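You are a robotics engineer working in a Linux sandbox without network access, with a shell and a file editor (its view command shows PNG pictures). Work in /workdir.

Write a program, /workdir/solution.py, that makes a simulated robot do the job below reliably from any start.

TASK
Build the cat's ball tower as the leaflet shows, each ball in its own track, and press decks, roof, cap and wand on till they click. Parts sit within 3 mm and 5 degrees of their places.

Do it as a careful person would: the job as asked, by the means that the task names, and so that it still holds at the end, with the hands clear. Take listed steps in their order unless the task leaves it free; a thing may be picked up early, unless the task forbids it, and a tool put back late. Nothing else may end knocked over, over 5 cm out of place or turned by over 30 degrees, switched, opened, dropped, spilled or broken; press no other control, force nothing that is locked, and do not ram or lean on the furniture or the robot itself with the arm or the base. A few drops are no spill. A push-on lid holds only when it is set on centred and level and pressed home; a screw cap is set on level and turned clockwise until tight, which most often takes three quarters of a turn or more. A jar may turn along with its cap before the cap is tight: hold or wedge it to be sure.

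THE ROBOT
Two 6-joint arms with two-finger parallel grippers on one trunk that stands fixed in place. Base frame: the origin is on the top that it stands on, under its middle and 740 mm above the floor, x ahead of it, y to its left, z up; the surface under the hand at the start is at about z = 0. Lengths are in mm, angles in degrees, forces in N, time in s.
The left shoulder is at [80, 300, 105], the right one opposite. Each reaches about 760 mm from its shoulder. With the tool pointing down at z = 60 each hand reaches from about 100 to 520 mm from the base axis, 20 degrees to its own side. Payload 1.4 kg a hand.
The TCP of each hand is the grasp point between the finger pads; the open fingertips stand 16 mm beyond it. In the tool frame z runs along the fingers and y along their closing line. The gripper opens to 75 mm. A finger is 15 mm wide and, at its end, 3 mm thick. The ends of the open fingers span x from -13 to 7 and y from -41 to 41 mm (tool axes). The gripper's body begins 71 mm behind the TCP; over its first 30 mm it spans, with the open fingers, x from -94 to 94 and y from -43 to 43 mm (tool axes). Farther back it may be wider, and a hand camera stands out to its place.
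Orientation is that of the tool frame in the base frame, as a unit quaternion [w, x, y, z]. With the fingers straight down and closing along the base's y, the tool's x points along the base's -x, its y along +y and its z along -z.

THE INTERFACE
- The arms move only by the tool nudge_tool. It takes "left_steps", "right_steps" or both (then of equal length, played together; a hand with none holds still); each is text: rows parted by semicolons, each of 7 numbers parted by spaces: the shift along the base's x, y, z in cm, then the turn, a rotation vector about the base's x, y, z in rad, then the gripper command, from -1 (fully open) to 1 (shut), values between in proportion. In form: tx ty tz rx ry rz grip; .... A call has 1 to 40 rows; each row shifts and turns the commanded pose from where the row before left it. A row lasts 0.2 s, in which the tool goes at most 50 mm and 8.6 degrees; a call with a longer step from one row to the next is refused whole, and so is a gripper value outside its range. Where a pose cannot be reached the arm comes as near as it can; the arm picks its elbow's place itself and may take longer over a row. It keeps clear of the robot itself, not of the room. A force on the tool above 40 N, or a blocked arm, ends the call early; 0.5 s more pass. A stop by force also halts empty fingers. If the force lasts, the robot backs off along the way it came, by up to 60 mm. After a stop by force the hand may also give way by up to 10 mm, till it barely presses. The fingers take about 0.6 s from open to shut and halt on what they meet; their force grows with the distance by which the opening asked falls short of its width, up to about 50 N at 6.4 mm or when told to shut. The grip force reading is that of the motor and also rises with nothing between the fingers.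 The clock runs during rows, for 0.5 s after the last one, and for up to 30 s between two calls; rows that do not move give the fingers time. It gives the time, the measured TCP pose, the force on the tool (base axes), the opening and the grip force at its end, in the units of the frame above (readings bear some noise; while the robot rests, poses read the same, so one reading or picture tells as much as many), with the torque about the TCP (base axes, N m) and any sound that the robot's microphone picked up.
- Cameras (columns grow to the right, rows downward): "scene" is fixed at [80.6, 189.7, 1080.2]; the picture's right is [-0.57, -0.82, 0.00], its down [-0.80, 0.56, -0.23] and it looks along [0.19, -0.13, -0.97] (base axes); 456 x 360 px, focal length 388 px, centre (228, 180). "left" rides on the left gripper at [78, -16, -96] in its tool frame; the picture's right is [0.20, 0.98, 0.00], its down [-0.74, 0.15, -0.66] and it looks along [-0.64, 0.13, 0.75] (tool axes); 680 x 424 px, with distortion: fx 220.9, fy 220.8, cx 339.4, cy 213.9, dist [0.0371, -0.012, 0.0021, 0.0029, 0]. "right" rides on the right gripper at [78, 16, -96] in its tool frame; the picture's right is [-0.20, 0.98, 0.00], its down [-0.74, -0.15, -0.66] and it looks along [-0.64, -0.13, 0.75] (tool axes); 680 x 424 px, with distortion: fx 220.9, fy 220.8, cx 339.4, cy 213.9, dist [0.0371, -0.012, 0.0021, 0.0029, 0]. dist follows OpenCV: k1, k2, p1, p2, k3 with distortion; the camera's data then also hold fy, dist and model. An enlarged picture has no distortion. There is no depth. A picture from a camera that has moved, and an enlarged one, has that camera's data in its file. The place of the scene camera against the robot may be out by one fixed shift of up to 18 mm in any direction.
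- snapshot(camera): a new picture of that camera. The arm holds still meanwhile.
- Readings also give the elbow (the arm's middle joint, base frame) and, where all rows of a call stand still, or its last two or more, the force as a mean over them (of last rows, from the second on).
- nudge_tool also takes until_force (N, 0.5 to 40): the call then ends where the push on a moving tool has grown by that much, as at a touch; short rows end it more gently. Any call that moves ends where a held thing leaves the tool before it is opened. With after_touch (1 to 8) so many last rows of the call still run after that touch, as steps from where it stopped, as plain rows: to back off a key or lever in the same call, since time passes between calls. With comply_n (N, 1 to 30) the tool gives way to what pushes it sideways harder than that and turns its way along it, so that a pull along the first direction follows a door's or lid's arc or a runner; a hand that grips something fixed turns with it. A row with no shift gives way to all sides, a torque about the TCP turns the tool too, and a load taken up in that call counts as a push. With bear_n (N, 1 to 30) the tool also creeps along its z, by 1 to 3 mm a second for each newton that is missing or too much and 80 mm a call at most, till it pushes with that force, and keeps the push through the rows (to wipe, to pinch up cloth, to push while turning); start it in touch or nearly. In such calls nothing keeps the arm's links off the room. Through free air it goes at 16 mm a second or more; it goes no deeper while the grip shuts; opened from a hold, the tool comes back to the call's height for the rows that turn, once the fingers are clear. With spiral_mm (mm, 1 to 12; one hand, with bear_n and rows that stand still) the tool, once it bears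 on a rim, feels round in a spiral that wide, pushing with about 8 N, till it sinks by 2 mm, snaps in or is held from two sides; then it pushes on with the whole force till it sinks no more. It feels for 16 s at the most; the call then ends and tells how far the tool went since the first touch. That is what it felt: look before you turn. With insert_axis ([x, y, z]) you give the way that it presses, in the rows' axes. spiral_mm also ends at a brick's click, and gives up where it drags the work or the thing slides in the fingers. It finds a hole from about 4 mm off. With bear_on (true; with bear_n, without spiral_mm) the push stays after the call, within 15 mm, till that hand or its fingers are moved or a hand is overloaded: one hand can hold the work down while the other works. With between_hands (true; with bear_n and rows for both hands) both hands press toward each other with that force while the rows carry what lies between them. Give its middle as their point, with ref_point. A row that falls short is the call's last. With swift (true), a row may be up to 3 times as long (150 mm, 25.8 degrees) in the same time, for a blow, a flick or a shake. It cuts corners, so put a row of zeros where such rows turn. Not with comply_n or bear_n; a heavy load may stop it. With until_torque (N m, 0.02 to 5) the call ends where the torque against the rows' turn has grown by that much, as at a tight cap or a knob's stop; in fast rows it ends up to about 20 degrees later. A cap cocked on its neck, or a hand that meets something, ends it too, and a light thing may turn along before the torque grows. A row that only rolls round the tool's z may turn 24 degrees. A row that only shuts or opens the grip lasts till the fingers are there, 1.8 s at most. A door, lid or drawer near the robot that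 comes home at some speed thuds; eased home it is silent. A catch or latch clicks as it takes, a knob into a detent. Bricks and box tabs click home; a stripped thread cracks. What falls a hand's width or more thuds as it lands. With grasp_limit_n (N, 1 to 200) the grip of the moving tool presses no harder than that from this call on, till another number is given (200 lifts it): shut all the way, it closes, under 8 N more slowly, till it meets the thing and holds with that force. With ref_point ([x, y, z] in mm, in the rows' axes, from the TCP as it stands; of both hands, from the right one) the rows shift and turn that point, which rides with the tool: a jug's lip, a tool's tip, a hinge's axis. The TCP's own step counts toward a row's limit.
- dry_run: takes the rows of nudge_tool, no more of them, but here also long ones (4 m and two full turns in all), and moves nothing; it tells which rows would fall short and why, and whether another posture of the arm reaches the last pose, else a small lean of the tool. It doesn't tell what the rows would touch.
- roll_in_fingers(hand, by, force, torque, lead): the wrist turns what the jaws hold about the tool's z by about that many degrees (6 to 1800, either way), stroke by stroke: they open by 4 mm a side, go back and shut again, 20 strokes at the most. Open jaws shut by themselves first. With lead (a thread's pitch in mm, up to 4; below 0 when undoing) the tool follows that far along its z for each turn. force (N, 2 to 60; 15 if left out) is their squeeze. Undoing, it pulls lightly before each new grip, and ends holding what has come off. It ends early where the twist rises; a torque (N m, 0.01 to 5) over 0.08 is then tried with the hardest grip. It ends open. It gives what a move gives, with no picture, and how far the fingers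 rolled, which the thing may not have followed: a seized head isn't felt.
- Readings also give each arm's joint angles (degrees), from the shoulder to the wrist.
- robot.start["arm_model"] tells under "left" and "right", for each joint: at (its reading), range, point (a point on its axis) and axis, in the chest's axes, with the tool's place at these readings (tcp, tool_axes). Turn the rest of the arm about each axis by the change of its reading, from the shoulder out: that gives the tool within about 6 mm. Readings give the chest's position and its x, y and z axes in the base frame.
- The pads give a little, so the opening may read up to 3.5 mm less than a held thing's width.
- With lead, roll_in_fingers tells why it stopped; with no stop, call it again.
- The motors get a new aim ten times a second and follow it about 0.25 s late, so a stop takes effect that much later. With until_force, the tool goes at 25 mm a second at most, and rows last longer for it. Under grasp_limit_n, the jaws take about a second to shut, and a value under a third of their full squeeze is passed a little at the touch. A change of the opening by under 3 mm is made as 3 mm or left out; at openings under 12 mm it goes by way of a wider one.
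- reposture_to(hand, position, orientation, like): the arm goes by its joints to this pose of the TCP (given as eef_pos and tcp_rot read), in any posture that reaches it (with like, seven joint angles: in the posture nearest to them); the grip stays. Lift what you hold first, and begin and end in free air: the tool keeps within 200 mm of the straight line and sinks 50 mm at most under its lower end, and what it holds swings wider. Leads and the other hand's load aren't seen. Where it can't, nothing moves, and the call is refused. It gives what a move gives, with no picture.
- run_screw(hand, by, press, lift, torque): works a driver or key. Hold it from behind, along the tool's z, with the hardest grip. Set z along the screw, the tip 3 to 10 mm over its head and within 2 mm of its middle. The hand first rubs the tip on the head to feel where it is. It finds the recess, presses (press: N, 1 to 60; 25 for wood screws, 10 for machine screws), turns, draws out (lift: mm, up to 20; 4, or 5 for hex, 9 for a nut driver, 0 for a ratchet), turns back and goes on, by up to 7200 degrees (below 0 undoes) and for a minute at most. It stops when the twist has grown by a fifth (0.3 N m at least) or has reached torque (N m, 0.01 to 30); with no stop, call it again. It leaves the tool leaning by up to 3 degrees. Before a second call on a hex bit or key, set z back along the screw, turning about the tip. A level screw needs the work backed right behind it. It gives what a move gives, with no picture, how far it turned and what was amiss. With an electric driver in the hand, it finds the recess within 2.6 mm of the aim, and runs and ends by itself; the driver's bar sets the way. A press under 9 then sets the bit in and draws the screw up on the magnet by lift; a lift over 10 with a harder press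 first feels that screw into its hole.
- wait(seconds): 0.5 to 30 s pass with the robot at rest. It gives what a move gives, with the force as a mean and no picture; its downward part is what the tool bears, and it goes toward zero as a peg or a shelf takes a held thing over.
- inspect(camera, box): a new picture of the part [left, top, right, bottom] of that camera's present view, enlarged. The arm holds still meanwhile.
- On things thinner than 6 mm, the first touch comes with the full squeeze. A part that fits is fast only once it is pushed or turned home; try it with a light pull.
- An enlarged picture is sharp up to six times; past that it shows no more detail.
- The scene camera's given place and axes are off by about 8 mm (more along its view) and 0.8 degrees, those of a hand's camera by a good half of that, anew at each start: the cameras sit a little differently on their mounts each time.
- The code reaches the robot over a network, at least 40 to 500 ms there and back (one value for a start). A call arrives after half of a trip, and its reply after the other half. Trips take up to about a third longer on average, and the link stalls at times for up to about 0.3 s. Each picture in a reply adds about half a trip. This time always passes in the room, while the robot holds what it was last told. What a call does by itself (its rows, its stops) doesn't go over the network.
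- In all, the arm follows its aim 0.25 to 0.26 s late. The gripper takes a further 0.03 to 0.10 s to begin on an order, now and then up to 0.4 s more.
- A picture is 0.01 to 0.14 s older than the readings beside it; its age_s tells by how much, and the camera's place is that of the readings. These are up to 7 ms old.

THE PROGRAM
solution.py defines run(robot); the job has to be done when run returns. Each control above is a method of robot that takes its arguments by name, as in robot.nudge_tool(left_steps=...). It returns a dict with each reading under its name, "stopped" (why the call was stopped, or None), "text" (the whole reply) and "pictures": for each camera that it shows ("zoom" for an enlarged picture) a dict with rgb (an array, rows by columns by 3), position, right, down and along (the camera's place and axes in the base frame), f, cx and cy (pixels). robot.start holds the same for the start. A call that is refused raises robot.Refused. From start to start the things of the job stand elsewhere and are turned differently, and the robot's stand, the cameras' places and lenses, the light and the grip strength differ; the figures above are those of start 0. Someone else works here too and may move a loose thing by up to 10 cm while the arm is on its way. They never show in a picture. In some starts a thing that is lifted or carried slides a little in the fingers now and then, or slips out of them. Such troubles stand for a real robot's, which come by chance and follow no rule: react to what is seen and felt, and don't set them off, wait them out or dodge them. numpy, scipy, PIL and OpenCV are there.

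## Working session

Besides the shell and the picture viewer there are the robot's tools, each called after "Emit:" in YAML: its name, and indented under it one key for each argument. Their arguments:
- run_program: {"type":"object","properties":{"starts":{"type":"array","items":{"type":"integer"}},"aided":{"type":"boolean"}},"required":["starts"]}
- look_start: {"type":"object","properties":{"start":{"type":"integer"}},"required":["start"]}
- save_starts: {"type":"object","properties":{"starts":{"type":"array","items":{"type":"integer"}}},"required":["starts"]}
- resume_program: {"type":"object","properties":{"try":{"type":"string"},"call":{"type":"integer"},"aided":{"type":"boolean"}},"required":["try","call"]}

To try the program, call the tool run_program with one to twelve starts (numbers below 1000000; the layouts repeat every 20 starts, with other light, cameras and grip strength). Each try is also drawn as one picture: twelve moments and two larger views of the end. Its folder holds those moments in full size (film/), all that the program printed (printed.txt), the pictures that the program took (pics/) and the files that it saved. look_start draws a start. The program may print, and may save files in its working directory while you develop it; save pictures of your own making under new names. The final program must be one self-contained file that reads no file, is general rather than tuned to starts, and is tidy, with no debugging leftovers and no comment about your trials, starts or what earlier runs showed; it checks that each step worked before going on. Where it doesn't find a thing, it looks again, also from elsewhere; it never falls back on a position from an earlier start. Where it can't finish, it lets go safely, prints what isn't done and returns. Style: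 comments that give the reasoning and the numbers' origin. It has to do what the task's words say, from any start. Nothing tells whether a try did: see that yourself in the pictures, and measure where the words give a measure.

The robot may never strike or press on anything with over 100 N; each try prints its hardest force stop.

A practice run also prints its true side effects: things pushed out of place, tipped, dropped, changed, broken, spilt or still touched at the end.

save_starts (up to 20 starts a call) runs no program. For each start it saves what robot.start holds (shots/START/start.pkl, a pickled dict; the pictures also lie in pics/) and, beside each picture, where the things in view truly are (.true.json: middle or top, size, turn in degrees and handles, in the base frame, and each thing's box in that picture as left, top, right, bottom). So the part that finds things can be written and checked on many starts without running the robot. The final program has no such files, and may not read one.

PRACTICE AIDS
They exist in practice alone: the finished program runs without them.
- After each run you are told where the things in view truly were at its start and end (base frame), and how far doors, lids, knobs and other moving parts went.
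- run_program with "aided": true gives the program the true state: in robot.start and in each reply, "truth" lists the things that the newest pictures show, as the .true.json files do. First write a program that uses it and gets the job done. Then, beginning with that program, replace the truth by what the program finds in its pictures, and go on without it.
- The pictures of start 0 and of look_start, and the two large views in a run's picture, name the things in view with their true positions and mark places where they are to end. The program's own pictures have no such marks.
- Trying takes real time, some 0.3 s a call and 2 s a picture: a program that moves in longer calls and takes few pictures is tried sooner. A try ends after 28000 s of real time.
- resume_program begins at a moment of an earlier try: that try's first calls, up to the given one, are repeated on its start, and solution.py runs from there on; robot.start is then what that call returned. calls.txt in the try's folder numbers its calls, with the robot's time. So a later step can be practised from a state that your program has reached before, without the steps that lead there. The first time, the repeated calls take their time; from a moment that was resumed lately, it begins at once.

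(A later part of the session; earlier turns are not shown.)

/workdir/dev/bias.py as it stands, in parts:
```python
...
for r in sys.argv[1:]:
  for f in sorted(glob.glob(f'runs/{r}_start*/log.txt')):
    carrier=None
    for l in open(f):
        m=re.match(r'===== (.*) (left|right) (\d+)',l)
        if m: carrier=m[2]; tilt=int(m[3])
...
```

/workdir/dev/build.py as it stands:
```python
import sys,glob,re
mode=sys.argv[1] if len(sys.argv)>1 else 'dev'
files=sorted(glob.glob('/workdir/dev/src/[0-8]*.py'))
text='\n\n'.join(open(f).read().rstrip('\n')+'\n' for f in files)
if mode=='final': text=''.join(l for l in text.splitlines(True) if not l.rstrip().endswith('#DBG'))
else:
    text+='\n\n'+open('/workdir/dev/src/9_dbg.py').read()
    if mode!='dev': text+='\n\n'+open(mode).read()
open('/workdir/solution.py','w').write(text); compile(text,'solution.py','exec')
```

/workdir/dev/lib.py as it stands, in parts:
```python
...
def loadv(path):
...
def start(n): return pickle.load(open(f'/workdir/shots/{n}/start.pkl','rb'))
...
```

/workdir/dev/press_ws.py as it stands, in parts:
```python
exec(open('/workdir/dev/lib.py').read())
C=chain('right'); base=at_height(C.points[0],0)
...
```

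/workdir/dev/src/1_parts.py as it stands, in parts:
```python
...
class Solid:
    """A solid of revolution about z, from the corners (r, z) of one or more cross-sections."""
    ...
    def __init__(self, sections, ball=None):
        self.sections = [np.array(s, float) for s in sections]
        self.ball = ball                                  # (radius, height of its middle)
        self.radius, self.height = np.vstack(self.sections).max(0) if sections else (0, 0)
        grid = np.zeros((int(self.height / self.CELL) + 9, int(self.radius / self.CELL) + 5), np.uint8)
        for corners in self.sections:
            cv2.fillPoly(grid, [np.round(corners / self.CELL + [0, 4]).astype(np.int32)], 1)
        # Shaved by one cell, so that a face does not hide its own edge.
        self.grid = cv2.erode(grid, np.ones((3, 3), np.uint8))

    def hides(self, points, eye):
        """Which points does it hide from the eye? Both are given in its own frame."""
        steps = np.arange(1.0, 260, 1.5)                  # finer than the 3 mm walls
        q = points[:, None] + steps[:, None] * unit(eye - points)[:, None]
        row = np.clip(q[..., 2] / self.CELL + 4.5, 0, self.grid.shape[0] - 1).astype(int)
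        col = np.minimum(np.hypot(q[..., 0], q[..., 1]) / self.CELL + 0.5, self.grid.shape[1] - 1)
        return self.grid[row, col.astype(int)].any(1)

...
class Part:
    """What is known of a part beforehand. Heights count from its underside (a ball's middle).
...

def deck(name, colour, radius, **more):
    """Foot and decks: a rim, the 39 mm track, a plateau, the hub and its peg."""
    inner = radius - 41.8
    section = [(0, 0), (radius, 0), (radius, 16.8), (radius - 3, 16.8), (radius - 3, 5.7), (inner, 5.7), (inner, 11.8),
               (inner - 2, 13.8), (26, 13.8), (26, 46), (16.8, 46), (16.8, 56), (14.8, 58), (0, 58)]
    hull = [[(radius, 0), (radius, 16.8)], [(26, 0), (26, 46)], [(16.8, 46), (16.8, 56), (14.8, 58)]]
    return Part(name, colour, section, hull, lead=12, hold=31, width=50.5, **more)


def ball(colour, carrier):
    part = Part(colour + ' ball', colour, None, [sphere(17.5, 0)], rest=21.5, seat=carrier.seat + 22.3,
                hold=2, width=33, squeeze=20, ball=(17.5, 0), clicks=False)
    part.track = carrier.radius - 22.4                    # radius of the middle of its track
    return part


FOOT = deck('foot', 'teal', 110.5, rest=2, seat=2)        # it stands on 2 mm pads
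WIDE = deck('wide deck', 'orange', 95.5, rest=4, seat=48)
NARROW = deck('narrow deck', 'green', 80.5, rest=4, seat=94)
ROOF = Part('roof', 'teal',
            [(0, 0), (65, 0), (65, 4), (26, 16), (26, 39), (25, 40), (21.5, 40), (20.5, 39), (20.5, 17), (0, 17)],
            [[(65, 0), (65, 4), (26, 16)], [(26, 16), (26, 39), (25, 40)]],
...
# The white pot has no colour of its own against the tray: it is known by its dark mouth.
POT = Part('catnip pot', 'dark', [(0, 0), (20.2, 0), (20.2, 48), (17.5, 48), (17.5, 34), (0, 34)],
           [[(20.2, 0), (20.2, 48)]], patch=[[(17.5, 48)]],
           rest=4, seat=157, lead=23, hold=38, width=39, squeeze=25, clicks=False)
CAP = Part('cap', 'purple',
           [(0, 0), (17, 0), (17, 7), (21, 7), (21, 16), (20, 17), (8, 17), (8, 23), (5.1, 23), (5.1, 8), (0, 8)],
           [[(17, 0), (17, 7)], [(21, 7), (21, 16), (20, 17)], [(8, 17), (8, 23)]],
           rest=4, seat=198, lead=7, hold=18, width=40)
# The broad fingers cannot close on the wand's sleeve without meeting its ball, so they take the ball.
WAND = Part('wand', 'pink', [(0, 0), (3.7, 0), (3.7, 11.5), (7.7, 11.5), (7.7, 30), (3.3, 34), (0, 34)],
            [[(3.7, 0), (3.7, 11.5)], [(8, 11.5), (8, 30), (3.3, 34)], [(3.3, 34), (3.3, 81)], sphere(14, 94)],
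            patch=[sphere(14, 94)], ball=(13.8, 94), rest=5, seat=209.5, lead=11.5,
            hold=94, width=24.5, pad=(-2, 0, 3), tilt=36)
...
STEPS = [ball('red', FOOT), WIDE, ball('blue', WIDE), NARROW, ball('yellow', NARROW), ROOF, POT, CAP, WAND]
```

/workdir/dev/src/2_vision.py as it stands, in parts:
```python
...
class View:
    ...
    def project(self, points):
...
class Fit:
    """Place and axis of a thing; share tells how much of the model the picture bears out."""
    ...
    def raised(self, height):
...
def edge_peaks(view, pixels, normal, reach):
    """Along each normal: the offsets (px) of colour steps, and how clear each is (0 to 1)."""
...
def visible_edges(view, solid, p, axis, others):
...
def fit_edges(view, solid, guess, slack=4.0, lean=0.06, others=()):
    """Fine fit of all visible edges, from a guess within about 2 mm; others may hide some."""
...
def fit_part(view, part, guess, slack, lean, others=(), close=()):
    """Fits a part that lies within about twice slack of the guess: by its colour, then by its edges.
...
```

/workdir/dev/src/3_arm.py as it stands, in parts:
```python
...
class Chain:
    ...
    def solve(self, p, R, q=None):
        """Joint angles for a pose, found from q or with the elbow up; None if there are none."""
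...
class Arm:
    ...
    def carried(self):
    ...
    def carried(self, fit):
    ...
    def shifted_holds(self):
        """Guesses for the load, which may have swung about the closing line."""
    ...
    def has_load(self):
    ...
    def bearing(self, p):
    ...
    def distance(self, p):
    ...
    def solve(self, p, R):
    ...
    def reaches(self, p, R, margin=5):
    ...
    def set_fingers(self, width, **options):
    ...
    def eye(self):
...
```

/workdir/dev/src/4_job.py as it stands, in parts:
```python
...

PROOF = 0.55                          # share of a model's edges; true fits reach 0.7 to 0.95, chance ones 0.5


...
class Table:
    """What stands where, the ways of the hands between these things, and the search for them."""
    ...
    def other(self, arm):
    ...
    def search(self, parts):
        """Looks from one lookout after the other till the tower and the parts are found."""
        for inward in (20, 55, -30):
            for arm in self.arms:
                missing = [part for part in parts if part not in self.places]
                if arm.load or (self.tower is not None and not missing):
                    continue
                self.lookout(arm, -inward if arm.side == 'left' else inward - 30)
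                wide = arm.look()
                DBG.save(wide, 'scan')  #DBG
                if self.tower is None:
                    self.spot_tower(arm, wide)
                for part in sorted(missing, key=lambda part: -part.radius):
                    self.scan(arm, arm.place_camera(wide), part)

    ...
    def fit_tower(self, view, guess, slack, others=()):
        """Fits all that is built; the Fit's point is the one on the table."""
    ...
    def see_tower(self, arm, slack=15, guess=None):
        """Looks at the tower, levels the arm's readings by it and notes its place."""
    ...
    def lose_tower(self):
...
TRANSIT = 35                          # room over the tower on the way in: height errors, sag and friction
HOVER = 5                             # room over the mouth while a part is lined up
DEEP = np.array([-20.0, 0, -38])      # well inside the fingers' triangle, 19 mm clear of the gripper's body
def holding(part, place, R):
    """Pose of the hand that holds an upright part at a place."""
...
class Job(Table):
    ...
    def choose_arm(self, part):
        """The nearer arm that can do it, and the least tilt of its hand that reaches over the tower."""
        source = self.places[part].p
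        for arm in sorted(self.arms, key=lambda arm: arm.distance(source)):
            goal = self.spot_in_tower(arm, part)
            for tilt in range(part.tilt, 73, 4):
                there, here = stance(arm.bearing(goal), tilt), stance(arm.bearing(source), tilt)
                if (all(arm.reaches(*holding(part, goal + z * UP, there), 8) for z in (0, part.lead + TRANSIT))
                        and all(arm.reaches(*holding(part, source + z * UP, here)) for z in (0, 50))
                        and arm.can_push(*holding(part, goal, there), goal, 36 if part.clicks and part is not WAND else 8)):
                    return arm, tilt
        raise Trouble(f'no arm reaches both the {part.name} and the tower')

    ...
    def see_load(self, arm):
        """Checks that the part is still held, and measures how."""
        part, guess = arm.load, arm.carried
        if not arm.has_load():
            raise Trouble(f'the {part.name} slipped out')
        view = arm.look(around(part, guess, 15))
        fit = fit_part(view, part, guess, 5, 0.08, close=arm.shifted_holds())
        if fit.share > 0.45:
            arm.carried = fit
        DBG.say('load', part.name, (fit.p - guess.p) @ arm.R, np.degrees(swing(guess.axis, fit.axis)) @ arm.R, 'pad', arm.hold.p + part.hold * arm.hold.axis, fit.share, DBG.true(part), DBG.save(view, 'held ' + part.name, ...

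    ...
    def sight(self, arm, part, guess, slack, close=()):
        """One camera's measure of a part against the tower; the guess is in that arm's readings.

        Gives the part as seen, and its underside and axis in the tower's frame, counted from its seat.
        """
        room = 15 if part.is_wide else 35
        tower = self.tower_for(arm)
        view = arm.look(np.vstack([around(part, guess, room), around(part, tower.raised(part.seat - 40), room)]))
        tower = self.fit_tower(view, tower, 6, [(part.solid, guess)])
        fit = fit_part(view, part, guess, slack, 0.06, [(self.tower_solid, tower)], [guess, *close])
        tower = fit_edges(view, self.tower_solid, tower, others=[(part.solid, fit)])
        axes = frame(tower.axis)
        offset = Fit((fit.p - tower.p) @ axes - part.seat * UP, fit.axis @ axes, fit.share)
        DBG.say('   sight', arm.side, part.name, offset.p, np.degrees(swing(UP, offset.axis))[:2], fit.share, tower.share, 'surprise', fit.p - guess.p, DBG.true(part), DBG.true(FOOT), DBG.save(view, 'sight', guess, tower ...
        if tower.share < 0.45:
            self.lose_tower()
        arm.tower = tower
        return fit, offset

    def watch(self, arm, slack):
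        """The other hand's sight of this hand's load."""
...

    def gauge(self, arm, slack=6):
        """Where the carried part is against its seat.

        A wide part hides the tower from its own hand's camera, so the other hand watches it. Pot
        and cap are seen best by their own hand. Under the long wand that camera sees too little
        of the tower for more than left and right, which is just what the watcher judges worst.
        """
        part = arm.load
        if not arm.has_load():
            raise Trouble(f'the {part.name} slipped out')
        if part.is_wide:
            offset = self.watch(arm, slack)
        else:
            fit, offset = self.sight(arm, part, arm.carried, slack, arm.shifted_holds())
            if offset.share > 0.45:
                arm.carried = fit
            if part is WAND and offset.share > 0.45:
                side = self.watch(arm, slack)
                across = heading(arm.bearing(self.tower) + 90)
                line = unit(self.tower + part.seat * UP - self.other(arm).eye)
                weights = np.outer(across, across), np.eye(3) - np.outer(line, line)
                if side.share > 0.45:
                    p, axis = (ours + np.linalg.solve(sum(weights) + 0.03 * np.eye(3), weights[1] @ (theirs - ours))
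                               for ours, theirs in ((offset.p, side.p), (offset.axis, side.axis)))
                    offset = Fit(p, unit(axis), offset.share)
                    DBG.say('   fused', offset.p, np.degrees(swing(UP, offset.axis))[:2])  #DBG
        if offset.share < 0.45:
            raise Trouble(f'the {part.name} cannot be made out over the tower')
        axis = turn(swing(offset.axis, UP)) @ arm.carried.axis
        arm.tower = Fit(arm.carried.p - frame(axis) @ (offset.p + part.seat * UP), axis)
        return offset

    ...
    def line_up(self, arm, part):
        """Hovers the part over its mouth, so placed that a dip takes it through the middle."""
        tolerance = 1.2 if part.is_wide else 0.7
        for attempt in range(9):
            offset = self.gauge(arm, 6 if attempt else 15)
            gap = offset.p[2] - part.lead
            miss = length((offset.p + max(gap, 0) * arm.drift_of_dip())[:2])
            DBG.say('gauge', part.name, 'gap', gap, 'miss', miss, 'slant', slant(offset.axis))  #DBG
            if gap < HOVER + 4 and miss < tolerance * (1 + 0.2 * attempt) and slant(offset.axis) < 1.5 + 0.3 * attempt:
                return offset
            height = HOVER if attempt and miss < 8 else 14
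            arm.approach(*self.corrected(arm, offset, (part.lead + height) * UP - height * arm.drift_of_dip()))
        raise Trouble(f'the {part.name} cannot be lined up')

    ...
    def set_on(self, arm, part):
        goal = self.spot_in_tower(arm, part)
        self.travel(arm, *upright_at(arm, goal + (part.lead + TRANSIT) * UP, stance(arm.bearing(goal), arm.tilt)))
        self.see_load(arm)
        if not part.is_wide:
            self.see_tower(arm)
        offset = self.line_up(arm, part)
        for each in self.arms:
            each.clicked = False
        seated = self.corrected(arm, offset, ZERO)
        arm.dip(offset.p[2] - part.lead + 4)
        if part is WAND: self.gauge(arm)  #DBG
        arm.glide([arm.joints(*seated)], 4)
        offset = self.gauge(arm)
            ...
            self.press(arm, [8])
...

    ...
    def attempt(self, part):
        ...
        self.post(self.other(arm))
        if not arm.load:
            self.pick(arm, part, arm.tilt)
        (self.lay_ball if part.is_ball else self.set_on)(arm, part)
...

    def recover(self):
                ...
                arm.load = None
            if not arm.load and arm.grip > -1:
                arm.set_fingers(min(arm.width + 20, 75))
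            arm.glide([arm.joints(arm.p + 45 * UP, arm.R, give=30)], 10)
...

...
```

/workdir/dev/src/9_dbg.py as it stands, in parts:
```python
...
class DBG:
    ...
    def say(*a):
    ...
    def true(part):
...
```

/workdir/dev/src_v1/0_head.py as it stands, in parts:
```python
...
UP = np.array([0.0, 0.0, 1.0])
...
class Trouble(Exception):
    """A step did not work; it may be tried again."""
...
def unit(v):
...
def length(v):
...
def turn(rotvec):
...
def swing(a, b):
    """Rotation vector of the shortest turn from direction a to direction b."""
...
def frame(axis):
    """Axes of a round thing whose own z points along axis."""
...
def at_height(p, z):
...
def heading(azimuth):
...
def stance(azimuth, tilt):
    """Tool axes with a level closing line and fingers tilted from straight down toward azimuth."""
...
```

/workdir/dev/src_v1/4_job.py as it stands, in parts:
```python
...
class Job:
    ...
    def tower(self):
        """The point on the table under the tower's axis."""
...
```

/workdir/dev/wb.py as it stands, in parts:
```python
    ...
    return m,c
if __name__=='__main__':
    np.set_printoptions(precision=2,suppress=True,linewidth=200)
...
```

View /workdir/pics/a.png

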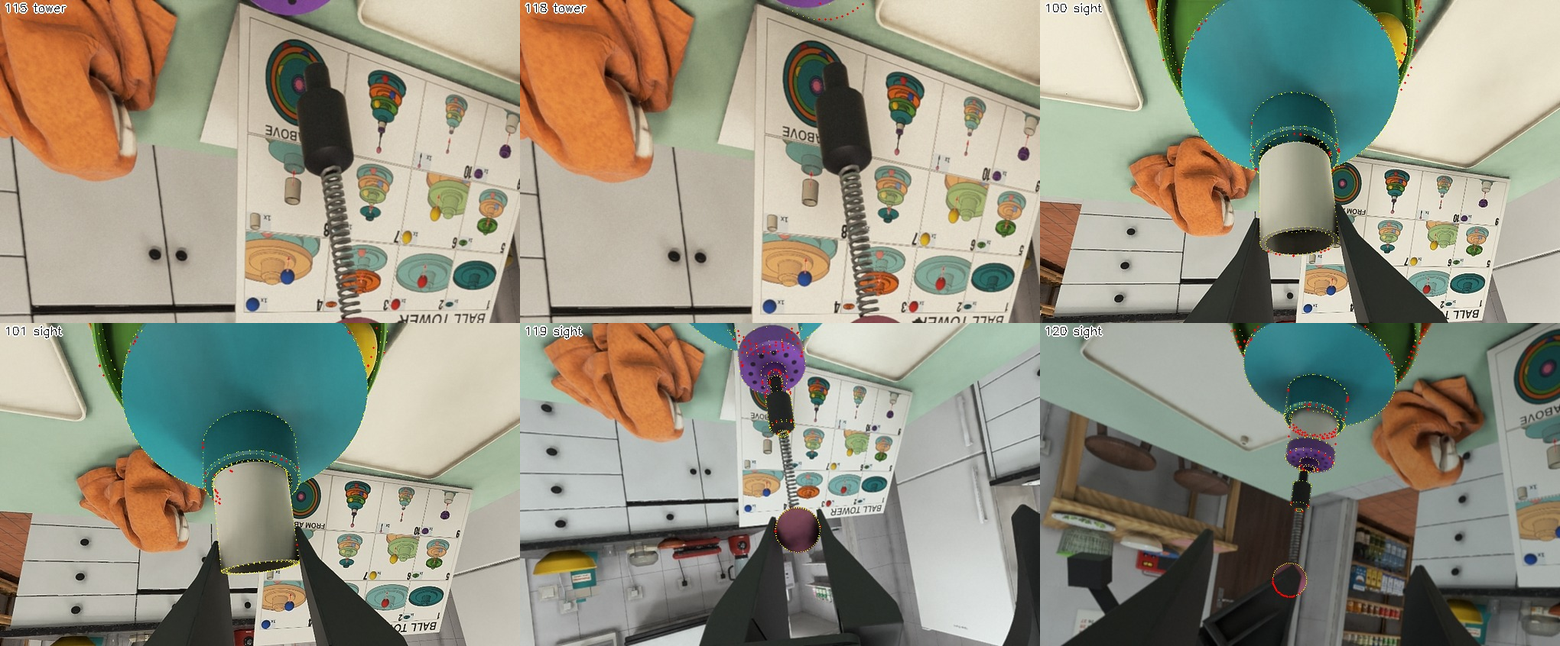

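```bash
cd /workdir && for n in "wide deck" "narrow deck" roof "catnip pot" cap wand; do for s in 0 2 3 8 14 17; do grep -B1 -h "^MARK\|^END" runs/017_start$s/log.txt | grep "sight [a-z]* $n \[" | cut -c1-75; done; done; python3 - <<'E'
import json,glob
j=json.load(open(glob.glob('/workdir/shots/0/pics/*scene.true.json')[0]))
for t in (j if isinstance(j,list) else j.get('things',j)):
    print(t)
E
```

```text
   sight right wide deck [0.5 0.4 0.4] [ 0.2 -0.2] 0.84 0.91 surprise [ 0.3
   sight right wide deck [0.5 0.4 0.4] [ 0.1 -0.2] 0.81 0.86 surprise [0.4 
   sight right wide deck [0.7 0.5 0.4] [ 0.2 -0.3] 0.81 0.89 surprise [0.8 
   sight right wide deck [0.6 0.7 0.3] [ 0.3 -0.2] 0.79 0.89 surprise [0.6 
   sight right wide deck [1.  0.4 0. ] [ 0.  -0.2] 0.86 0.9 surprise [ 0.3 
   sight right wide deck [0.6 0.5 0.4] [ 0.2 -0.2] 0.83 0.88 surprise [0.5 
   sight left narrow deck [ 0.9 -1.   0.2] [-0.3 -0.2] 0.84 0.82 surprise [
   sight left narrow deck [ 1.1 -1.3  0. ] [-0.4 -0.3] 0.81 0.8 surprise [ 
   sight left narrow deck [ 0.8 -1.1  0. ] [-0.3 -0.2] 0.77 0.76 surprise [
   sight left narrow deck [ 1.  -0.7  0.2] [-0.2 -0.3] 0.86 0.84 surprise [
   sight left narrow deck [ 0.6 -0.8  0.3] [-0.2 -0.2] 0.84 0.83 surprise [
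   sight left narrow deck [ 0.9 -1.2 -0.1] [-0.3 -0.3] 0.77 0.77 surprise [
   sight left roof [-0.8  0.8  0.9] [-0.1 -0.2] 0.9 0.82 surprise [-0.9  0.
   sight left roof [-0.9  0.9  1. ] [-0.2 -0.2] 0.89 0.8 surprise [-0.7  1.
   sight left roof [-0.5  0.6  0.7] [-0.1 -0.2] 0.89 0.79 surprise [-0.4  0
   sight left roof [-0.8  0.5  0.8] [-0.1 -0.3] 0.97 0.82 surprise [-0.9  0
   sight left roof [-0.6  0.6  0.7] [-0.2 -0.2] 0.9 0.81 surprise [-0.4  0.
   sight left roof [-0.6  0.7  0.7] [-0.1 -0.3] 0.86 0.79 surprise [-0.5  0
   sight left catnip pot [ 1.7 -2.1 -0.5] [-0.4 -0.2] 0.95 0.89 surprise [ 
   sight right catnip pot [-0.2  0.1 -0.3] [-0.2  0.2] 0.99 0.85 surprise [
   sight right catnip pot [-0.1 -0.2 -0.1] [-0.3  0.1] 1.0 0.89 surprise [ 
   sight left catnip pot [ 0.9 -1.  -0.2] [-0.1 -0.2] 0.92 0.9 surprise [ 1
   sight left catnip pot [ 1.5 -2.5 -0.5] [-0.1 -0.2] 0.91 0.89 surprise [ 
   sight left catnip pot [ 1.7 -1.3 -0.8] [0.8 0.2] 0.98 0.84 surprise [ 1.
   sight left cap [0.  0.2 0.4] [-0.2 -0.2] 0.88 0.96 surprise [ 0.3  1.7 -
   sight left cap [-0.7  0.1  0.5] [-0.  -0.1] 0.85 0.93 surprise [-0.2 -0.
   sight left cap [ 1.1 -0.7  0.2] [-0.4 -0.4] 0.87 0.92 surprise [ 1.  -0.
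   sight left cap [-1.2  1.3  1. ] [ 0.  -0.1] 0.93 0.97 surprise [-0.7  2.
   sight left cap [-0.3  0.   0.6] [-0.2 -0.2] 0.9 0.92 surprise [ 2.4  1.1
   sight left cap [-0.5 -0.2  0.4] [-0.2  0. ] 0.87 0.91 surprise [-0.3 -0.
{'name': 'ball tower foot', 'centre': [365.0, -41.0, 30.0], 'size': [221.0, 221.0, 60.0], 'yaw': -103.0, 'tilt': 0, 'foot_top_z': [0.0, 60.0], 'box': [199, 106, 275, 180]}
{'name': 'track ball', 'centre': [279.0, 303.0, 22.0], 'size': [35.0, 35.0, 35.0], 'yaw': -90.0, 'tilt': 0, 'foot_top_z': [4.0, 39.0]}
{'name': 'track ball', 'centre': [279.0, 233.0, 22.0], 'size': [35.0, 35.0, 35.0], 'yaw': -90.0, 'tilt': 0, 'foot_top_z': [4.0, 39.0], 'box': [168, 213, 180, 226]}
{'name': 'track ball', 'centre': [279.0, 163.0, 22.0], 'size': [35.0, 35.0, 35.0], 'yaw': -90.0, 'tilt': 0, 'foot_top_z': [4.0, 39.0], 'box': [189, 199, 201, 211]}
{'name': 'catnip pot', 'centre': [257.0, -262.0, 28.0], 'size': [41.0, 41.0, 48.0], 'yaw': -89.0, 'tilt': 0, 'foot_top_z': [4.0, 52.0], 'box': [312, 118, 329, 137]}
{'name': 'wide deck', 'centre': [432.0, 232.0, 33.0], 'size': [191.0, 191.0, 58.0], 'yaw': -90.0, 'tilt': 0, 'foot_top_z': [4.0, 62.0], 'box': [118, 143, 179, 209]}
{'name': 'narrow deck', 'centre': [446.0, -323.0, 33.0], 'size': [161.0, 161.0, 58.0], 'yaw': -89.0, 'tilt': 0, 'foot_top_z': [4.0, 62.0], 'box': [270, 50, 323, 96]}
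{'name': 'tower roof', 'centre': [302.0, -389.0, 24.0], 'size': [130.0, 130.0, 40.0], 'yaw': -89.0, 'tilt': 0, 'foot_top_z': [4.0, 44.0], 'box': [321, 76, 363, 117]}
{'name': 'vented cap', 'centre': [329.0, -260.0, 16.0], 'size': [42.0, 42.0, 23.0], 'yaw': -89.0, 'tilt': 0, 'foot_top_z': [4.0, 27.0], 'box': [297, 104, 312, 118]}
{'name': 'parts tray', 'centre': [387.0, 232.0, 7.0], 'size': [240.0, 310.0, 13.0], 'yaw': -90.0, 'tilt': 0, 'foot_top_z': [0.0, 13.0], 'box': [122, 126, 217, 244]}
{'name': 'parts tray', 'centre': [381.0, -344.0, 9.0], 'size': [240.0, 310.0, 17.0], 'yaw': -89.0, 'tilt': 0, 'foot_top_z': [0.0, 17.0], 'box': [255, 46, 367, 144]}
{'name': 'leaflet', 'centre': [657.0, 228.0, 133.0], 'size': [420.0, 193.0, 265.0], 'yaw': -90.0, 'tilt': 0, 'foot_top_z': [0.0, 265.0], 'box': [0, 11, 183, 181]}
{'name': 'orange t-shirt', 'centre': [673.0, -141.0, 32.0], 'corners': [[572.0, -90.0, 4.0], [720.0, -258.0, 8.0], [772.0, -175.0, 2.0], [602.0, -41.0, 4.0]], 'top_z': 111.0, 'own_corners': [[594.0, -145.0, 1.0], [666.0, -137.0, 1.0], [722.0, -239.0, 1.0], [618.0, -64.0, 1.0]], 'lies_open': 0.21, 'neck': [757.0, -164.0, 5.0], 'box': [177, 11, 236, 82]}
```

```bash
cd /workdir && nproc && cat > dev/bundle.py <<'E'
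exec(open('/workdir/dev/lib.py').read())
from multiprocessing import Pool
ALL=[FOOT]+STEPS
PARTS=[p for p in ALL if not p.is_ball]
keys=[]
for p in PARTS:
    s=p.solid.sections[0]
    keys+=[(p.name,'r',r) for r in sorted(set(s[:,0])) if r>1]+[(p.name,'z',z) for z in sorted(set(s[:,1]))]
idx={k:i for i,k in enumerate(keys)}
def body(view,parts,fit,others):
    """parts: [(part,seat)] -> rows"""
    solid=Solid([p.solid.sections[0]+[0,z] for p,z in parts])
    fit=fit_edges(view,solid,fit,others=others)
    if fit.share<0.7: return None
    P,T=visible_edges(view,solid,fit.p,fit.axis,others)
    R=frame(fit.axis); L=(P-fit.p)@R; r=np.hypot(L[:,0],L[:,1]); rad=(np.c_[L[:,:2]/r[:,None],0*r])@R.T
    px=view.project(P); along=unit(view.project(P+.2*T)-px+1e-9); nrm=np.c_[-along[:,1],along[:,0]]
    n=np.stack([((view.project(P+.1*e)-px)*nrm).sum(1)/.1 for e in np.eye(3)],1)
    J=np.c_[n,np.cross(P-fit.p,n)[:,:2]]; G=np.zeros((len(P),len(keys)))
    side=abs(T@fit.axis)>.9
    for i in range(len(P)):
        for p,z in parts:
            s=p.solid.sections[0]
            m=(abs(s[:,0]-r[i])<1e-3)
            if side[i]:
                if m.any() and s[m,1].min()<L[i,2]-z<s[m,1].max(): G[i,idx[p.name,'r',s[m][0,0]]]=n[i]@rad[i]; break
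            else:
                m&=abs(s[:,1]+z-L[i,2])<1e-3
                if m.any(): G[i,idx[p.name,'r',s[m][0,0]]]=n[i]@rad[i]; G[i,idx[p.name,'z',s[m][0,1]]]=n[i]@fit.axis; break
    off,clear=edge_peaks(view,px,nrm,5)
    return J,G,off,clear
def work(f):
    v=loadv(f)
    if v.tag=='tower':
        g=Fit(*v.data[0]); parts=[(p,p.seat) for p in ALL[:v.data[1]] if not p.is_ball]
        t=Table.__new__(Table); t.built=ALL[:v.data[1]]
        return [body(v,parts,t.fit_tower(v,g,15),[])]
    if v.tag=='sight':
        g,tw,n=Fit(*v.data[0]),Fit(*v.data[1]),v.data[2]; part=ALL[n]
        parts=[(p,p.seat) for p in ALL[:n] if not p.is_ball]
        ts=Solid([p.solid.sections[0]+[0,z] for p,z in parts])
        if length(g.p-tw.raised(part.seat).p)<3.5 and part is not WAND and part is not POT and 0: return []
        fit=fit_part(v,part,g,6,.06,[(ts,tw)],[g])
        return [body(v,parts,tw,[(part.solid,fit)]),body(v,[(part,0)],fit,[(ts,tw)])]
    return []
if __name__=='__main__':
    fs=sorted(f for r in sys.argv[1:] for f in glob.glob(f'/workdir/runs/{r}_start*/v/*.pkl'))
    with Pool(4) as P: B=[b for x in P.map(work,fs,8) for b in x if b]
    pickle.dump((keys,B),open('/workdir/dev/bundle.pkl','wb')); print(len(B))
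E
time python3 dev/bundle.py 017
cat > dev/bundle2.py <<'E'
import pickle,numpy as np
keys,B=pickle.load(open('/workdir/dev/bundle.pkl','rb')); N=len(keys)
x=np.zeros(N); M=[np.zeros(5) for b in B]
for it,width in enumerate([1.5]*4+[1.2]*4+[1]*8):
    H=np.eye(N)/0.25**2*3; g=-H@x*0; H0=H.copy(); g=np.zeros(N); st=[]; cnt=np.zeros(N); tot=np.zeros(N)
    for (J,G,off,clear),m in zip(B,M):
        match=clear*np.exp(-.5*((off-(J@m+G@x)[:,None])/width)**2); match/=match.sum(1,keepdims=True)+.3
        w=match.sum(1); k=40/max(w.sum(),40)/(.6*width)**2; y=(match*off).sum(1)
        A=k*J.T@(w[:,None]*J)+1e-6*np.eye(5); C=k*J.T@(w[:,None]*G); a=k*J.T@y
        H+=k*G.T@(w[:,None]*G)-C.T@np.linalg.solve(A,C); g+=k*G.T@y-C.T@np.linalg.solve(A,a); st.append((A,C,a))
        cnt+=(G!=0).T@(w>.3); tot+=(G!=0).sum(0)
    x=np.linalg.solve(H,g); M=[np.linalg.solve(A,a-C@x) for A,C,a in st]
last=None
for k,d,c,t in zip(keys,x,cnt,tot):
    if k[:2]!=last: print(); print(k[0],k[1],end=': '); last=k[:2]
    print(f'{k[2]:g}->{k[2]+d:.2f}({c/max(t,1):.1f})' if t>50 else f'{k[2]:g}',end=' ')
E
python3 dev/bundle2.py
```

```text
2
564

foot r: 14.8->14.93(0.0) 16.8->16.93(0.0) 26->25.39(0.0) 66.7->66.53(0.0) 68.7->68.35(0.0) 107.5->107.10(0.0) 110.5->109.83(0.0) 
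foot z: 0->-1.19(0.0) 5.7->5.48(0.0) 11.8->11.40(0.0) 13.8->13.73(0.0) 16.8->16.32(0.0) 46->45.66(0.0) 56->55.72(0.0) 58->57.72(0.0) 
wide deck r: 14.8->14.87(0.0) 16.8->16.81(0.0) 26->25.42(0.0) 51.7->51.55(0.0) 53.7->53.33(0.0) 92.5->92.13(0.0) 95.5->94.99(0.0) 
wide deck z: 0->1.26(0.0) 5.7->5.50(0.0) 11.8->11.46(0.0) 13.8->13.82(0.0) 16.8->16.63(0.0) 46->45.45(0.0) 56->55.71(0.1) 58->57.72(0.0) 
narrow deck r: 14.8->14.87(0.0) 16.8->16.71(0.0) 26->25.16(0.0) 36.7->36.61(0.0) 38.7->38.37(0.0) 77.5->77.11(0.0) 80.5->80.00(0.0) 
narrow deck z: 0->1.38(0.0) 5.7->5.76(0.0) 11.8->11.60(0.0) 13.8->14.17(0.0) 16.8->16.78(0.0) 46->45.78(0.0) 56->55.72(0.1) 58->57.81(0.0) 
roof r: 20.5->20.51(0.1) 21.5->21.45(0.1) 25->25.02(0.0) 26->25.82(0.0) 65->65.14(0.0) 
roof z: 0->0.72(0.0) 4->3.91(0.0) 16->15.85(0.1) 17->17.10(0.2) 39->38.96(0.0) 40->40.14(0.0) 
catnip pot r: 17.5->17.40(0.0) 20.2->20.17(0.0) 
catnip pot z: 0->0.89(0.0) 34->34.06(0.2) 48->47.94(0.0) 
cap r: 5.1->4.91(0.1) 8->7.93(0.0) 17->16.36(0.0) 20->20.07(0.0) 21->20.94(0.0) 
cap z: 0->0.76(0.0) 7->7.04(0.1) 8 16->16.15(0.0) 17->17.18(0.0) 23->23.25(0.0) 
wand r: 3.3->3.83(0.1) 3.7->3.83(0.1) 7.7->7.82(0.0) 
wand z: 0->0.08(0.1) 11.5->11.51(0.1) 30->30.02(0.1) 34->33.89(0.1) 
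real	1m10.589s
user	2m10.583s
sys	0m4.790s
```

```bash
cd /workdir && cp -r dev/src dev/src_v2 && python3 - <<'E'
import re
f='dev/src/1_parts.py'; s=open(f).read()
old=s[s.index("def deck("):s.index("def ball(")]
new='''def deck(name, colour, radius, sole=0, **more):
    """Foot and decks: a rim, the 39 mm track, a plateau, the hub and its peg."""
    inner = radius - 41.7
    section = [(0, -sole), (radius - 1.3, -sole), (radius, 1.3 - sole), (radius, 16.8), (radius - 2.9, 16.8),
               (radius - 2.9, 5.8), (inner, 5.8), (inner, 11.8), (inner - 1.8, 14), (25.3, 14), (25.3, 46),
               (16.8, 46), (16.8, 56), (14.9, 58), (0, 58)]
    hull = [[(radius, 0), (radius, 16.8)], [(25.3, 0), (25.3, 46)], [(16.8, 46), (16.8, 56), (14.9, 58)]]
    return Part(name, colour, section, hull, lead=12, hold=31, width=50.5, **more)


'''
s=s.replace(old,new)
s=s.replace("carrier.radius - 22.4 ","carrier.radius - 22.3 ")
s=s.replace("FOOT = deck('foot', 'teal', 110.5, rest=2, seat=2)        # it stands on 2 mm pads","FOOT = deck('foot', 'teal', 110, sole=2, rest=2, seat=2)  # a deck on a 2 mm sole")
s=s.replace("'orange', 95.5,","'orange', 95,").replace("'green', 80.5,","'green', 80,")
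s=s.replace("[(0, 0), (65, 0), (65, 4), (26, 16), (26, 39), (25, 40), (21.5, 40), (20.5, 39), (20.5, 17), (0, 17)]",
 "[(0, 0), (64.2, 0), (65, 0.8), (65, 4), (25.8, 16), (25.8, 39), (25, 40), (21.5, 40), (20.5, 39), (20.5, 17), (0, 17)]")
s=s.replace("[(0, 0), (20.2, 0), (20.2, 48), (17.5, 48), (17.5, 34), (0, 34)]","[(0, 0), (19, 0), (20.2, 1.2), (20.2, 48), (17.4, 48), (17.4, 34), (0, 34)]")
s=s.replace("[(0, 0), (17, 0), (17, 7), (21, 7), (21, 16), (20, 17), (8, 17), (8, 23), (5.1, 23), (5.1, 8), (0, 8)]","[(0, 0), (15.6, 0), (16.8, 1.2), (16.8, 7), (21, 7), (21, 16), (20, 17), (8, 17), (8, 23), (5, 23), (5, 8), (0, 8)]")
s=s.replace("[(0, 0), (3.7, 0), (3.7, 11.5), (7.7, 11.5), (7.7, 30), (3.3, 34), (0, 34)]","[(0, 0), (3.8, 0), (3.8, 11.5), (7.8, 11.5), (7.8, 30), (3.8, 34), (0, 34)]")
s=s.replace("int(self.height / self.CELL) + 9","int(self.height / self.CELL) + 15").replace("corners / self.CELL + [0, 4]","corners / self.CELL + [0, 10]").replace("/ self.CELL + 4.5","/ self.CELL + 10.5")
open(f,'w').write(s)
E
sed -i 's/cnt+=(G!=0).T@(w>.3)/cnt+=(G!=0).T@(1.*(w>.3))/' dev/bundle2.py
python3 dev/bundle.py 017 && python3 dev/bundle2.py
cat > dev/resight.py <<'E'
exec(open('/workdir/dev/lib.py').read())
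import re,collections
from multiprocessing import Pool
np.set_printoptions(precision=2)
ALL=[FOOT]+STEPS
def work(a):
    f,key,true,b=a
    v=loadv(f); g,tw,n=Fit(*v.data[0]),Fit(*v.data[1]),v.data[2]; part=ALL[n]
    t=Table.__new__(Table); t.built=ALL[:n]; ts=t.tower_solid
    tw=t.fit_tower(v,tw,6,[(part.solid,g)])
    fit=fit_part(v,part,g,6,.06,[(ts,tw)],[g]); tw=fit_edges(v,ts,tw,others=[(part.solid,fit)])
    ax=frame(tw.axis); e=(fit.p-tw.p)@ax-part.seat*UP-(true-part.seat*UP)
    return key,[e[:2]@b,e[:2]@[-b[1],b[0]],e[2],fit.share,tw.share]
if __name__=='__main__':
  A=[]
  for r in sys.argv[1:]:
   for f in sorted(glob.glob(f'runs/{r}_start*/log.txt')):
    for l in open(f):
        m=re.match(r'===== (.*) (left|right) (\d+)',l)
        if m: carrier=m[2]
        m=re.match(r'\s+sight (left|right) (.*?) \[(.*?)\] \[(.*?)\] (\S+) (\S+) surprise \[.*?\] TRUE \[(.*?)\] (\S+) tilt (\d+) TRUE \[(.*?)\].*\[v(\d+)\]',l)
        if not m: continue
        side,name=m[1],m[2]; p=np.array(m[3].split(),float); t=np.array(m[7].split(','),float); z=float(m[8]); T=np.array(m[10].split(','),float)
        if int(m[9])>1 or p[2]>45 or float(m[6])<.45: continue
        b=T-np.array([60,300 if side=='left' else -300]); b/=np.linalg.norm(b)
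        A.append((f.replace('log.txt',f'v/{int(m[11]):03d}.pkl'),(name,'own' if side==carrier else 'watch','seated' if p[2]<4 else 'hover'),np.r_[t-T,z],b))
  D=collections.defaultdict(list)
  with Pool(2) as P:
    for k,e in P.map(work,A): D[k].append(e)
  for k in sorted(D): print(k,len(D[k]),np.mean(D[k],0),np.std(D[k],0)[:3])
E
python3 dev/resight.py 017
```

```text
575

foot r: 14.9->14.92(0.9) 16.8->16.88(0.9) 25.3->25.22(0.6) 66.5->66.36(0.8) 68.3->68.14(0.9) 107.1->106.85(0.8) 108.7->108.83(0.9) 110->109.57(0.9) 
foot z: -2->-1.68(0.9) -0.7->-1.05(0.8) 5.8->5.67(0.9) 11.8->11.56(0.9) 14->13.94(0.8) 16.8->16.51(0.9) 46->45.79(0.7) 56->55.77(0.9) 58->57.79(0.9) 
wide deck r: 14.9->14.89(0.6) 16.8->16.79(0.6) 25.3->25.19(0.7) 51.5->51.43(0.7) 53.3->53.18(0.8) 92.1->91.93(0.9) 93.7->93.83(1.0) 95->94.79(1.0) 
wide deck z: 0->0.55(1.0) 1.3->1.47(1.0) 5.8->5.66(0.9) 11.8->11.59(0.8) 14->14.03(0.7) 16.8->16.80(0.9) 46->45.66(0.6) 56->55.76(0.6) 58->57.78(0.6) 
narrow deck r: 14.9->14.86(0.5) 16.8->16.64(0.6) 25.3->25.02(0.7) 36.5->36.55(0.6) 38.3->38.23(0.8) 77.1->76.93(0.8) 78.7->78.71(1.0) 80->79.83(1.0) 
narrow deck z: 0->0.49(1.0) 1.3->1.53(1.0) 5.8->5.84(0.8) 11.8->11.64(0.8) 14->14.37(0.6) 16.8->16.89(0.9) 46->45.79(0.6) 56->55.71(0.6) 58->57.80(0.5) 
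roof r: 20.5->20.46(0.8) 21.5->21.40(0.8) 25->24.97(0.8) 25.8->25.75(0.9) 64.2->64.46(1.0) 65->65.02(1.0) 
roof z: 0->0.35(1.0) 0.8->0.84(1.0) 4->4.00(1.0) 16->15.89(0.9) 17->17.16(0.9) 39->38.97(0.9) 40->40.16(0.8) 
catnip pot r: 17.4->17.35(1.0) 19->19.15(1.0) 20.2->20.11(0.9) 
catnip pot z: 0->0.27(1.0) 1.2->1.20(1.0) 34->34.11(0.9) 48->47.93(0.9) 
cap r: 5->4.89(0.9) 8->7.90(0.9) 15.6->15.56(1.0) 16.8->16.49(1.0) 20->20.02(0.8) 21->20.89(0.9) 
cap z: 0->0.24(1.0) 1.2->1.01(1.0) 7->7.05(1.0) 8 16->16.13(0.9) 17->17.15(0.9) 23->23.21(0.9) 
wand r: 3.8->3.91(1.0) 7.8->7.91(1.0) 
wand z: 0->0.04(1.0) 11.5->11.49(1.0) 30->30.02(0.9) 34->33.95(1.0) ('cap', 'own', 'hover') 22 [ 0.68 -0.19 -0.1   0.92  0.93] [0.76 0.36 0.38]
('cap', 'own', 'seated') 6 [ 0.75 -0.03 -0.82  0.9   0.92] [0.58 0.36 0.1 ]
('cap', 'watch', 'seated') 6 [ 1.2  -0.04 -0.24  0.88  0.95] [0.82 0.58 0.25]
('catnip pot', 'own', 'hover') 19 [ 0.96 -0.1  -0.56  0.94  0.92] [0.3  0.27 0.33]
('catnip pot', 'own', 'seated') 8 [ 0.75 -0.1  -0.26  0.96  0.92] [0.79 0.29 0.16]
('catnip pot', 'watch', 'seated') 6 [ 4.14  0.31 -1.41  0.93  0.91] [1.38 0.56 0.65]
('narrow deck', 'watch', 'hover') 19 [ 0.57 -0.28  1.03  0.77  0.84] [0.53 0.4  0.55]
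('narrow deck', 'watch', 'seated') 12 [ 0.28 -0.    0.34  0.81  0.86] [0.29 0.37 0.21]
('roof', 'watch', 'hover') 17 [ 0.4  -0.06  0.15  0.81  0.86] [0.71 0.34 0.52]
('roof', 'watch', 'seated') 12 [-0.19  0.1   0.18  0.86  0.88] [0.18 0.24 0.13]
('wand', 'own', 'hover') 15 [ 0.04 -0.05 -0.53  0.95  0.93] [1.05 0.54 0.54]
('wand', 'own', 'seated') 8 [-1.24  0.16 -0.4   0.96  0.92] [1.83 0.33 0.36]
('wand', 'watch', 'hover') 14 [ 1.96 -0.45  0.05  0.8   0.87] [1.29 0.87 0.58]
('wand', 'watch', 'seated') 7 [-1.12 -0.17 -0.37  0.89  0.89] [1.88 0.48 0.23]
('wide deck', 'watch', 'hover') 20 [0.47 0.16 1.76 0.83 0.88] [0.55 0.5  0.88]
('wide deck', 'watch', 'seated') 12 [ 0.14 -0.01  0.65  0.84  0.91] [0.38 0.3  0.23]
```

```bash
cd /workdir && python3 - <<'E'
f='dev/src/1_parts.py'; s=open(f).read()
s=s.replace("[(0, 0), (19, 0), (20.2, 1.2), (20.2, 48), (17.4, 48), (17.4, 34), (0, 34)]","[(0, 0), (18.8, 0), (20, 1.2), (20, 48), (17.2, 48), (17.2, 34), (0, 34)]").replace("[[(20.2, 0), (20.2, 48)]], patch=[[(17.5, 48)]]","[[(20, 0), (20, 48)]], patch=[[(17.2, 48)]]")
s=s.replace("[(0, 0), (15.6, 0), (16.8, 1.2), (16.8, 7), (21, 7), (21, 16), (20, 17), (8, 17), (8, 23), (5, 23), (5, 8), (0, 8)]","[(0, 0), (15.4, 0), (16.4, 1), (16.4, 7), (20.9, 7), (20.9, 16), (20, 17), (7.9, 17), (7.9, 23),\n            (4.9, 23), (4.9, 8), (0, 8)]")
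s=s.replace("[(0, 0), (3.8, 0), (3.8, 11.5), (7.8, 11.5), (7.8, 30), (3.8, 34), (0, 34)]","[(0, 0), (3.9, 0), (3.9, 11.5), (7.9, 11.5), (7.9, 30), (3.9, 34), (0, 34)]")
open(f,'w').write(s)
E
python3 dev/resight.py 017 | grep -v "deck\|roof"
cat > dev/tilts.py <<'E'
exec(open('/workdir/dev/lib.py').read())
import json
class R: pass
for n in range(20):
    r=R(); r.start=start(n); job=Job(r)
    T={t['name']:t for f in glob.glob(f'/workdir/shots/{n}/pics/*.true.json') for t in (lambda j: j if isinstance(j,list) else j.get('things'))(json.load(open(f)))}
    tw=at_height(T['ball tower foot']['centre'],0); arm=job.arms[1]; out=[]
    for h,m in ((35,8),(14,8),(14,5),(5,8)):
        for tilt in range(30,73,1):
            there=stance(arm.bearing(tw),tilt)
            if arm.reaches(*holding(WAND,tw+(WAND.seat+WAND.lead+h)*UP,there),m): break
        out.append(tilt)
    print(n,tw[:2],round(arm.distance(tw)),out,T.get('teaser wand',{}).get('centre'), round(job.arms[0].distance(np.array(T['teaser wand']['centre']))) if 'teaser wand' in T else '')
E
python3 dev/tilts.py
```

```text
('cap', 'own', 'hover') 22 [ 0.23 -0.12  0.03  0.92  0.92] [0.78 0.35 0.41]
('cap', 'own', 'seated') 6 [ 0.34  0.03 -0.68  0.9   0.93] [0.63 0.37 0.12]
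('cap', 'watch', 'seated') 6 [-0.05 -0.13  0.19  0.87  0.95] [0.82 0.57 0.24]
('catnip pot', 'own', 'hover') 19 [ 0.43 -0.02 -0.25  0.93  0.92] [0.29 0.27 0.31]
('catnip pot', 'own', 'seated') 8 [-0.39  0.06  0.26  0.96  0.92] [0.84 0.29 0.26]
('catnip pot', 'watch', 'seated') 6 [ 0.91  0.1  -0.28  0.93  0.91] [1.14 0.6  0.5 ]
('wand', 'own', 'hover') 15 [ 0.53 -0.12 -1.02  0.94  0.93] [0.93 0.53 0.48]
('wand', 'own', 'seated') 8 [-0.81  0.07 -0.6   0.97  0.92] [1.82 0.34 0.37]
('wand', 'watch', 'hover') 14 [ 1.73 -0.47  0.01  0.8   0.87] [3.1  0.8  0.56]
('wand', 'watch', 'seated') 7 [-1.18 -0.15 -0.45  0.9   0.88] [2.14 0.46 0.25]
0 [365. -41.] 400 [46, 42, 41, 41] None 
1 [372. -54.] 397 [46, 42, 41, 41] [491.0, -433.0, 59.0] 850
2 [362. -56.] 388 [46, 42, 41, 40] None 
3 [325. -99.] 333 [44, 41, 39, 39] [449.0, -489.0, 59.0] 880
4 [367.  42.] 460 [52, 48, 47, 46] [545.0, -304.0, 59.0] 775
5 [326.   6.] 406 [46, 43, 42, 41] [473.0, -352.0, 59.0] 772
6 [373. -41.] 406 [47, 43, 42, 41] None 
7 [320. -38.] 369 [45, 41, 40, 40] [478.0, -403.0, 59.0] 818
8 [379.  62.] 483 [55, 51, 50, 49] [484.0, -346.0, 59.0] 773
9 [379. -87.] 384 [45, 42, 40, 40] [524.0, -439.0, 59.0] 873
10 [337.   5.] 412 [47, 43, 42, 41] [478.0, -390.0, 59.0] 807
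11 [359. -67.] 379 [45, 41, 40, 40] None 
12 [344.   0.] 413 [47, 43, 42, 41] [506.0, -369.0, 59.0] 804
13 [375. -91.] 378 [45, 41, 40, 40] [502.0, -459.0, 59.0] 879
14 [ 380. -150.] 353 [45, 41, 39, 39] [503.0, -497.0, 59.0] 912
15 [326.  60.] 448 [50, 46, 45, 44] [455.0, -286.0, 59.0] 707
16 [377. -95.] 378 [45, 41, 40, 40] [491.0, -474.0, 59.0] 886
17 [ 326. -112.] 326 [44, 41, 39, 39] [469.0, -478.0, 59.0] 879
18 [ 377. -141.] 355 [45, 41, 39, 39] [546.0, -487.0, 59.0] 925
19 [366. -49.] 396 [46, 42, 41, 41] [504.0, -415.0, 59.0] 842
```

```bash
cd /workdir && python3 - <<'E'
f='dev/src/4_job.py'; s=open(f).read()
def rep(a,b):
    global s
    assert s.count(a)==1,a
    s=s.replace(a,b)
rep('''            for tilt in range(part.tilt, 73, 4):
                there, here = stance(arm.bearing(goal), tilt), stance(arm.bearing(source), tilt)
                if (all(arm.reaches(*holding(part, goal + z * UP, there), 8) for z in (0, part.lead + TRANSIT))
''','''            # The wand may lean on its way in: with less tilt, its hand's camera keeps the cap in view.
            highest = part.lead + (FIRST_HOVER if part is WAND else TRANSIT)
            for tilt in range(part.tilt, 73, 2):
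                there, here = stance(arm.bearing(goal), tilt), stance(arm.bearing(source), tilt)
                if (all(arm.reaches(*holding(part, goal + z * UP, there), 8) for z in (0, highest))
''')
rep("HOVER = 5                             # room over the mouth while a part is lined up","FIRST_HOVER, HOVER = 14, 5            # room over the mouth while a part is lined up")
rep("height = HOVER if attempt and miss < 8 else 14","height = HOVER if attempt and miss < 8 else FIRST_HOVER")
rep('''        if tower.share < 0.45:
            self.lose_tower()
        arm.tower = tower
        return fit, offset
''','''        if tower.share < GLIMPSE:
            offset.share = 0
        else:
            arm.tower = tower
        return fit, offset
''')
rep("PROOF = 0.55                          # share of a model's edges; true fits reach 0.7 to 0.95, chance ones 0.5",
"""PROOF = 0.55                          # share of a model's edges; true fits reach 0.7 to 0.95, chance ones 0.5
GLIMPSE = 0.45                        # enough for a thing that is known to be there, but partly hidden""")
old=s[s.index("        if part.is_wide:\n            offset = self.watch"):s.index("        axis = turn(swing(offset.axis, UP)) @ arm.carried.axis")]
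rep(old,'''        sightings = []
        if not part.is_wide:
            fit, offset = self.sight(arm, part, arm.carried, slack, arm.shifted_holds())
            if fit.share > GLIMPSE:
                arm.carried = fit
            if offset.share > GLIMPSE:
                sightings.append(offset)
        if part is WAND or not sightings:
            offset = self.watch(arm, slack)
            if offset.share > GLIMPSE:
                sightings.append(offset)
        if not sightings:
            raise Trouble(f'the {part.name} cannot be made out over the tower')
        offset = self.cross_bearing(arm, *sightings) if len(sightings) == 2 else sightings[0]
''')
rep('''    def gauge(self, arm, slack=6):''','''    def cross_bearing(self, arm, ours, theirs):
        """Left and right by the hand's own camera, and all but depth by the watcher's."""
        across = heading(arm.bearing(self.tower) + 90)
        line = unit(self.tower + arm.load.seat * UP - self.other(arm).eye)
        trusted = np.eye(3) - np.outer(line, line)
        gain = np.linalg.solve(np.outer(across, across) + trusted + 0.03 * np.eye(3), trusted)
        DBG.say('   fused', ours.p + gain @ (theirs.p - ours.p))  #DBG
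        return Fit(ours.p + gain @ (theirs.p - ours.p), unit(ours.axis + gain @ (theirs.axis - ours.axis)), ours.share)

    def gauge(self, arm, slack=6):''')
rep("        if not part.is_wide:\n            self.see_tower(arm)\n","        if part in (POT, CAP):\n            self.see_tower(arm)\n")
rep("        if fit.share > 0.45:\n            arm.carried = fit\n        DBG.say('load'","        if fit.share > GLIMPSE:\n            arm.carried = fit\n        DBG.say('load'")
rep('''        for arm in self.arms:
            if arm.load and not arm.has_load():
                arm.load = None
''','''        for arm in (arm for arm in self.arms if arm.grip > -1):
            if arm.load and not arm.has_load():
                arm.load = None
''')
rep("            if not arm.load and arm.grip > -1:\n                arm.set_fingers(min(arm.width + 20, 75))","            if not arm.load:\n                arm.set_fingers(min(arm.width + 20, 75))")
rep("            if not arm.load and arm.grip > -1:\n                arm.set_fingers(75)","            if not arm.load:\n                arm.set_fingers(75)")
open(f,'w').write(s)
E
python3 dev/build.py dev && cat dev/summ.py
```

```text
import sys,glob,re,os
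for d in sorted(glob.glob(f'/workdir/runs/{sys.argv[1]}_start*'),key=lambda d:int(d.split('start')[1])):
    L=open(d+'/log.txt').read().split('\n')
    t=[l.split()[1] for l in L if l.startswith('     .')]
    snaps=' '.join(l.split()[1][0]+re.search(r' (\d+) \[',l).group(1) for l in L if l.startswith('SNAP'))
    ng=[];
    for l in L:
        if l.startswith('====='): ng.append(0)
        if l.startswith('gauge'): ng[-1]+=1
    print(os.path.basename(d),'t',t[-1],'pics',len(glob.glob(d+'/v/*.jpg')),'snaps',snaps,'gauges',ng,[l[:30] for l in L if l.startswith('END')])
    part=''
    for k,l in enumerate(L):
        if l.startswith('====='): part=l[6:]
        if l.startswith('TROUBLE') or 'Error' in l or re.search('heard: (?!snap)',l): print('    ',k+1,part,':',l[:60] if l.startswith('TROUBLE') else l[-110:], l[60:200] if l.startswith('TROUBLE') else '')
```

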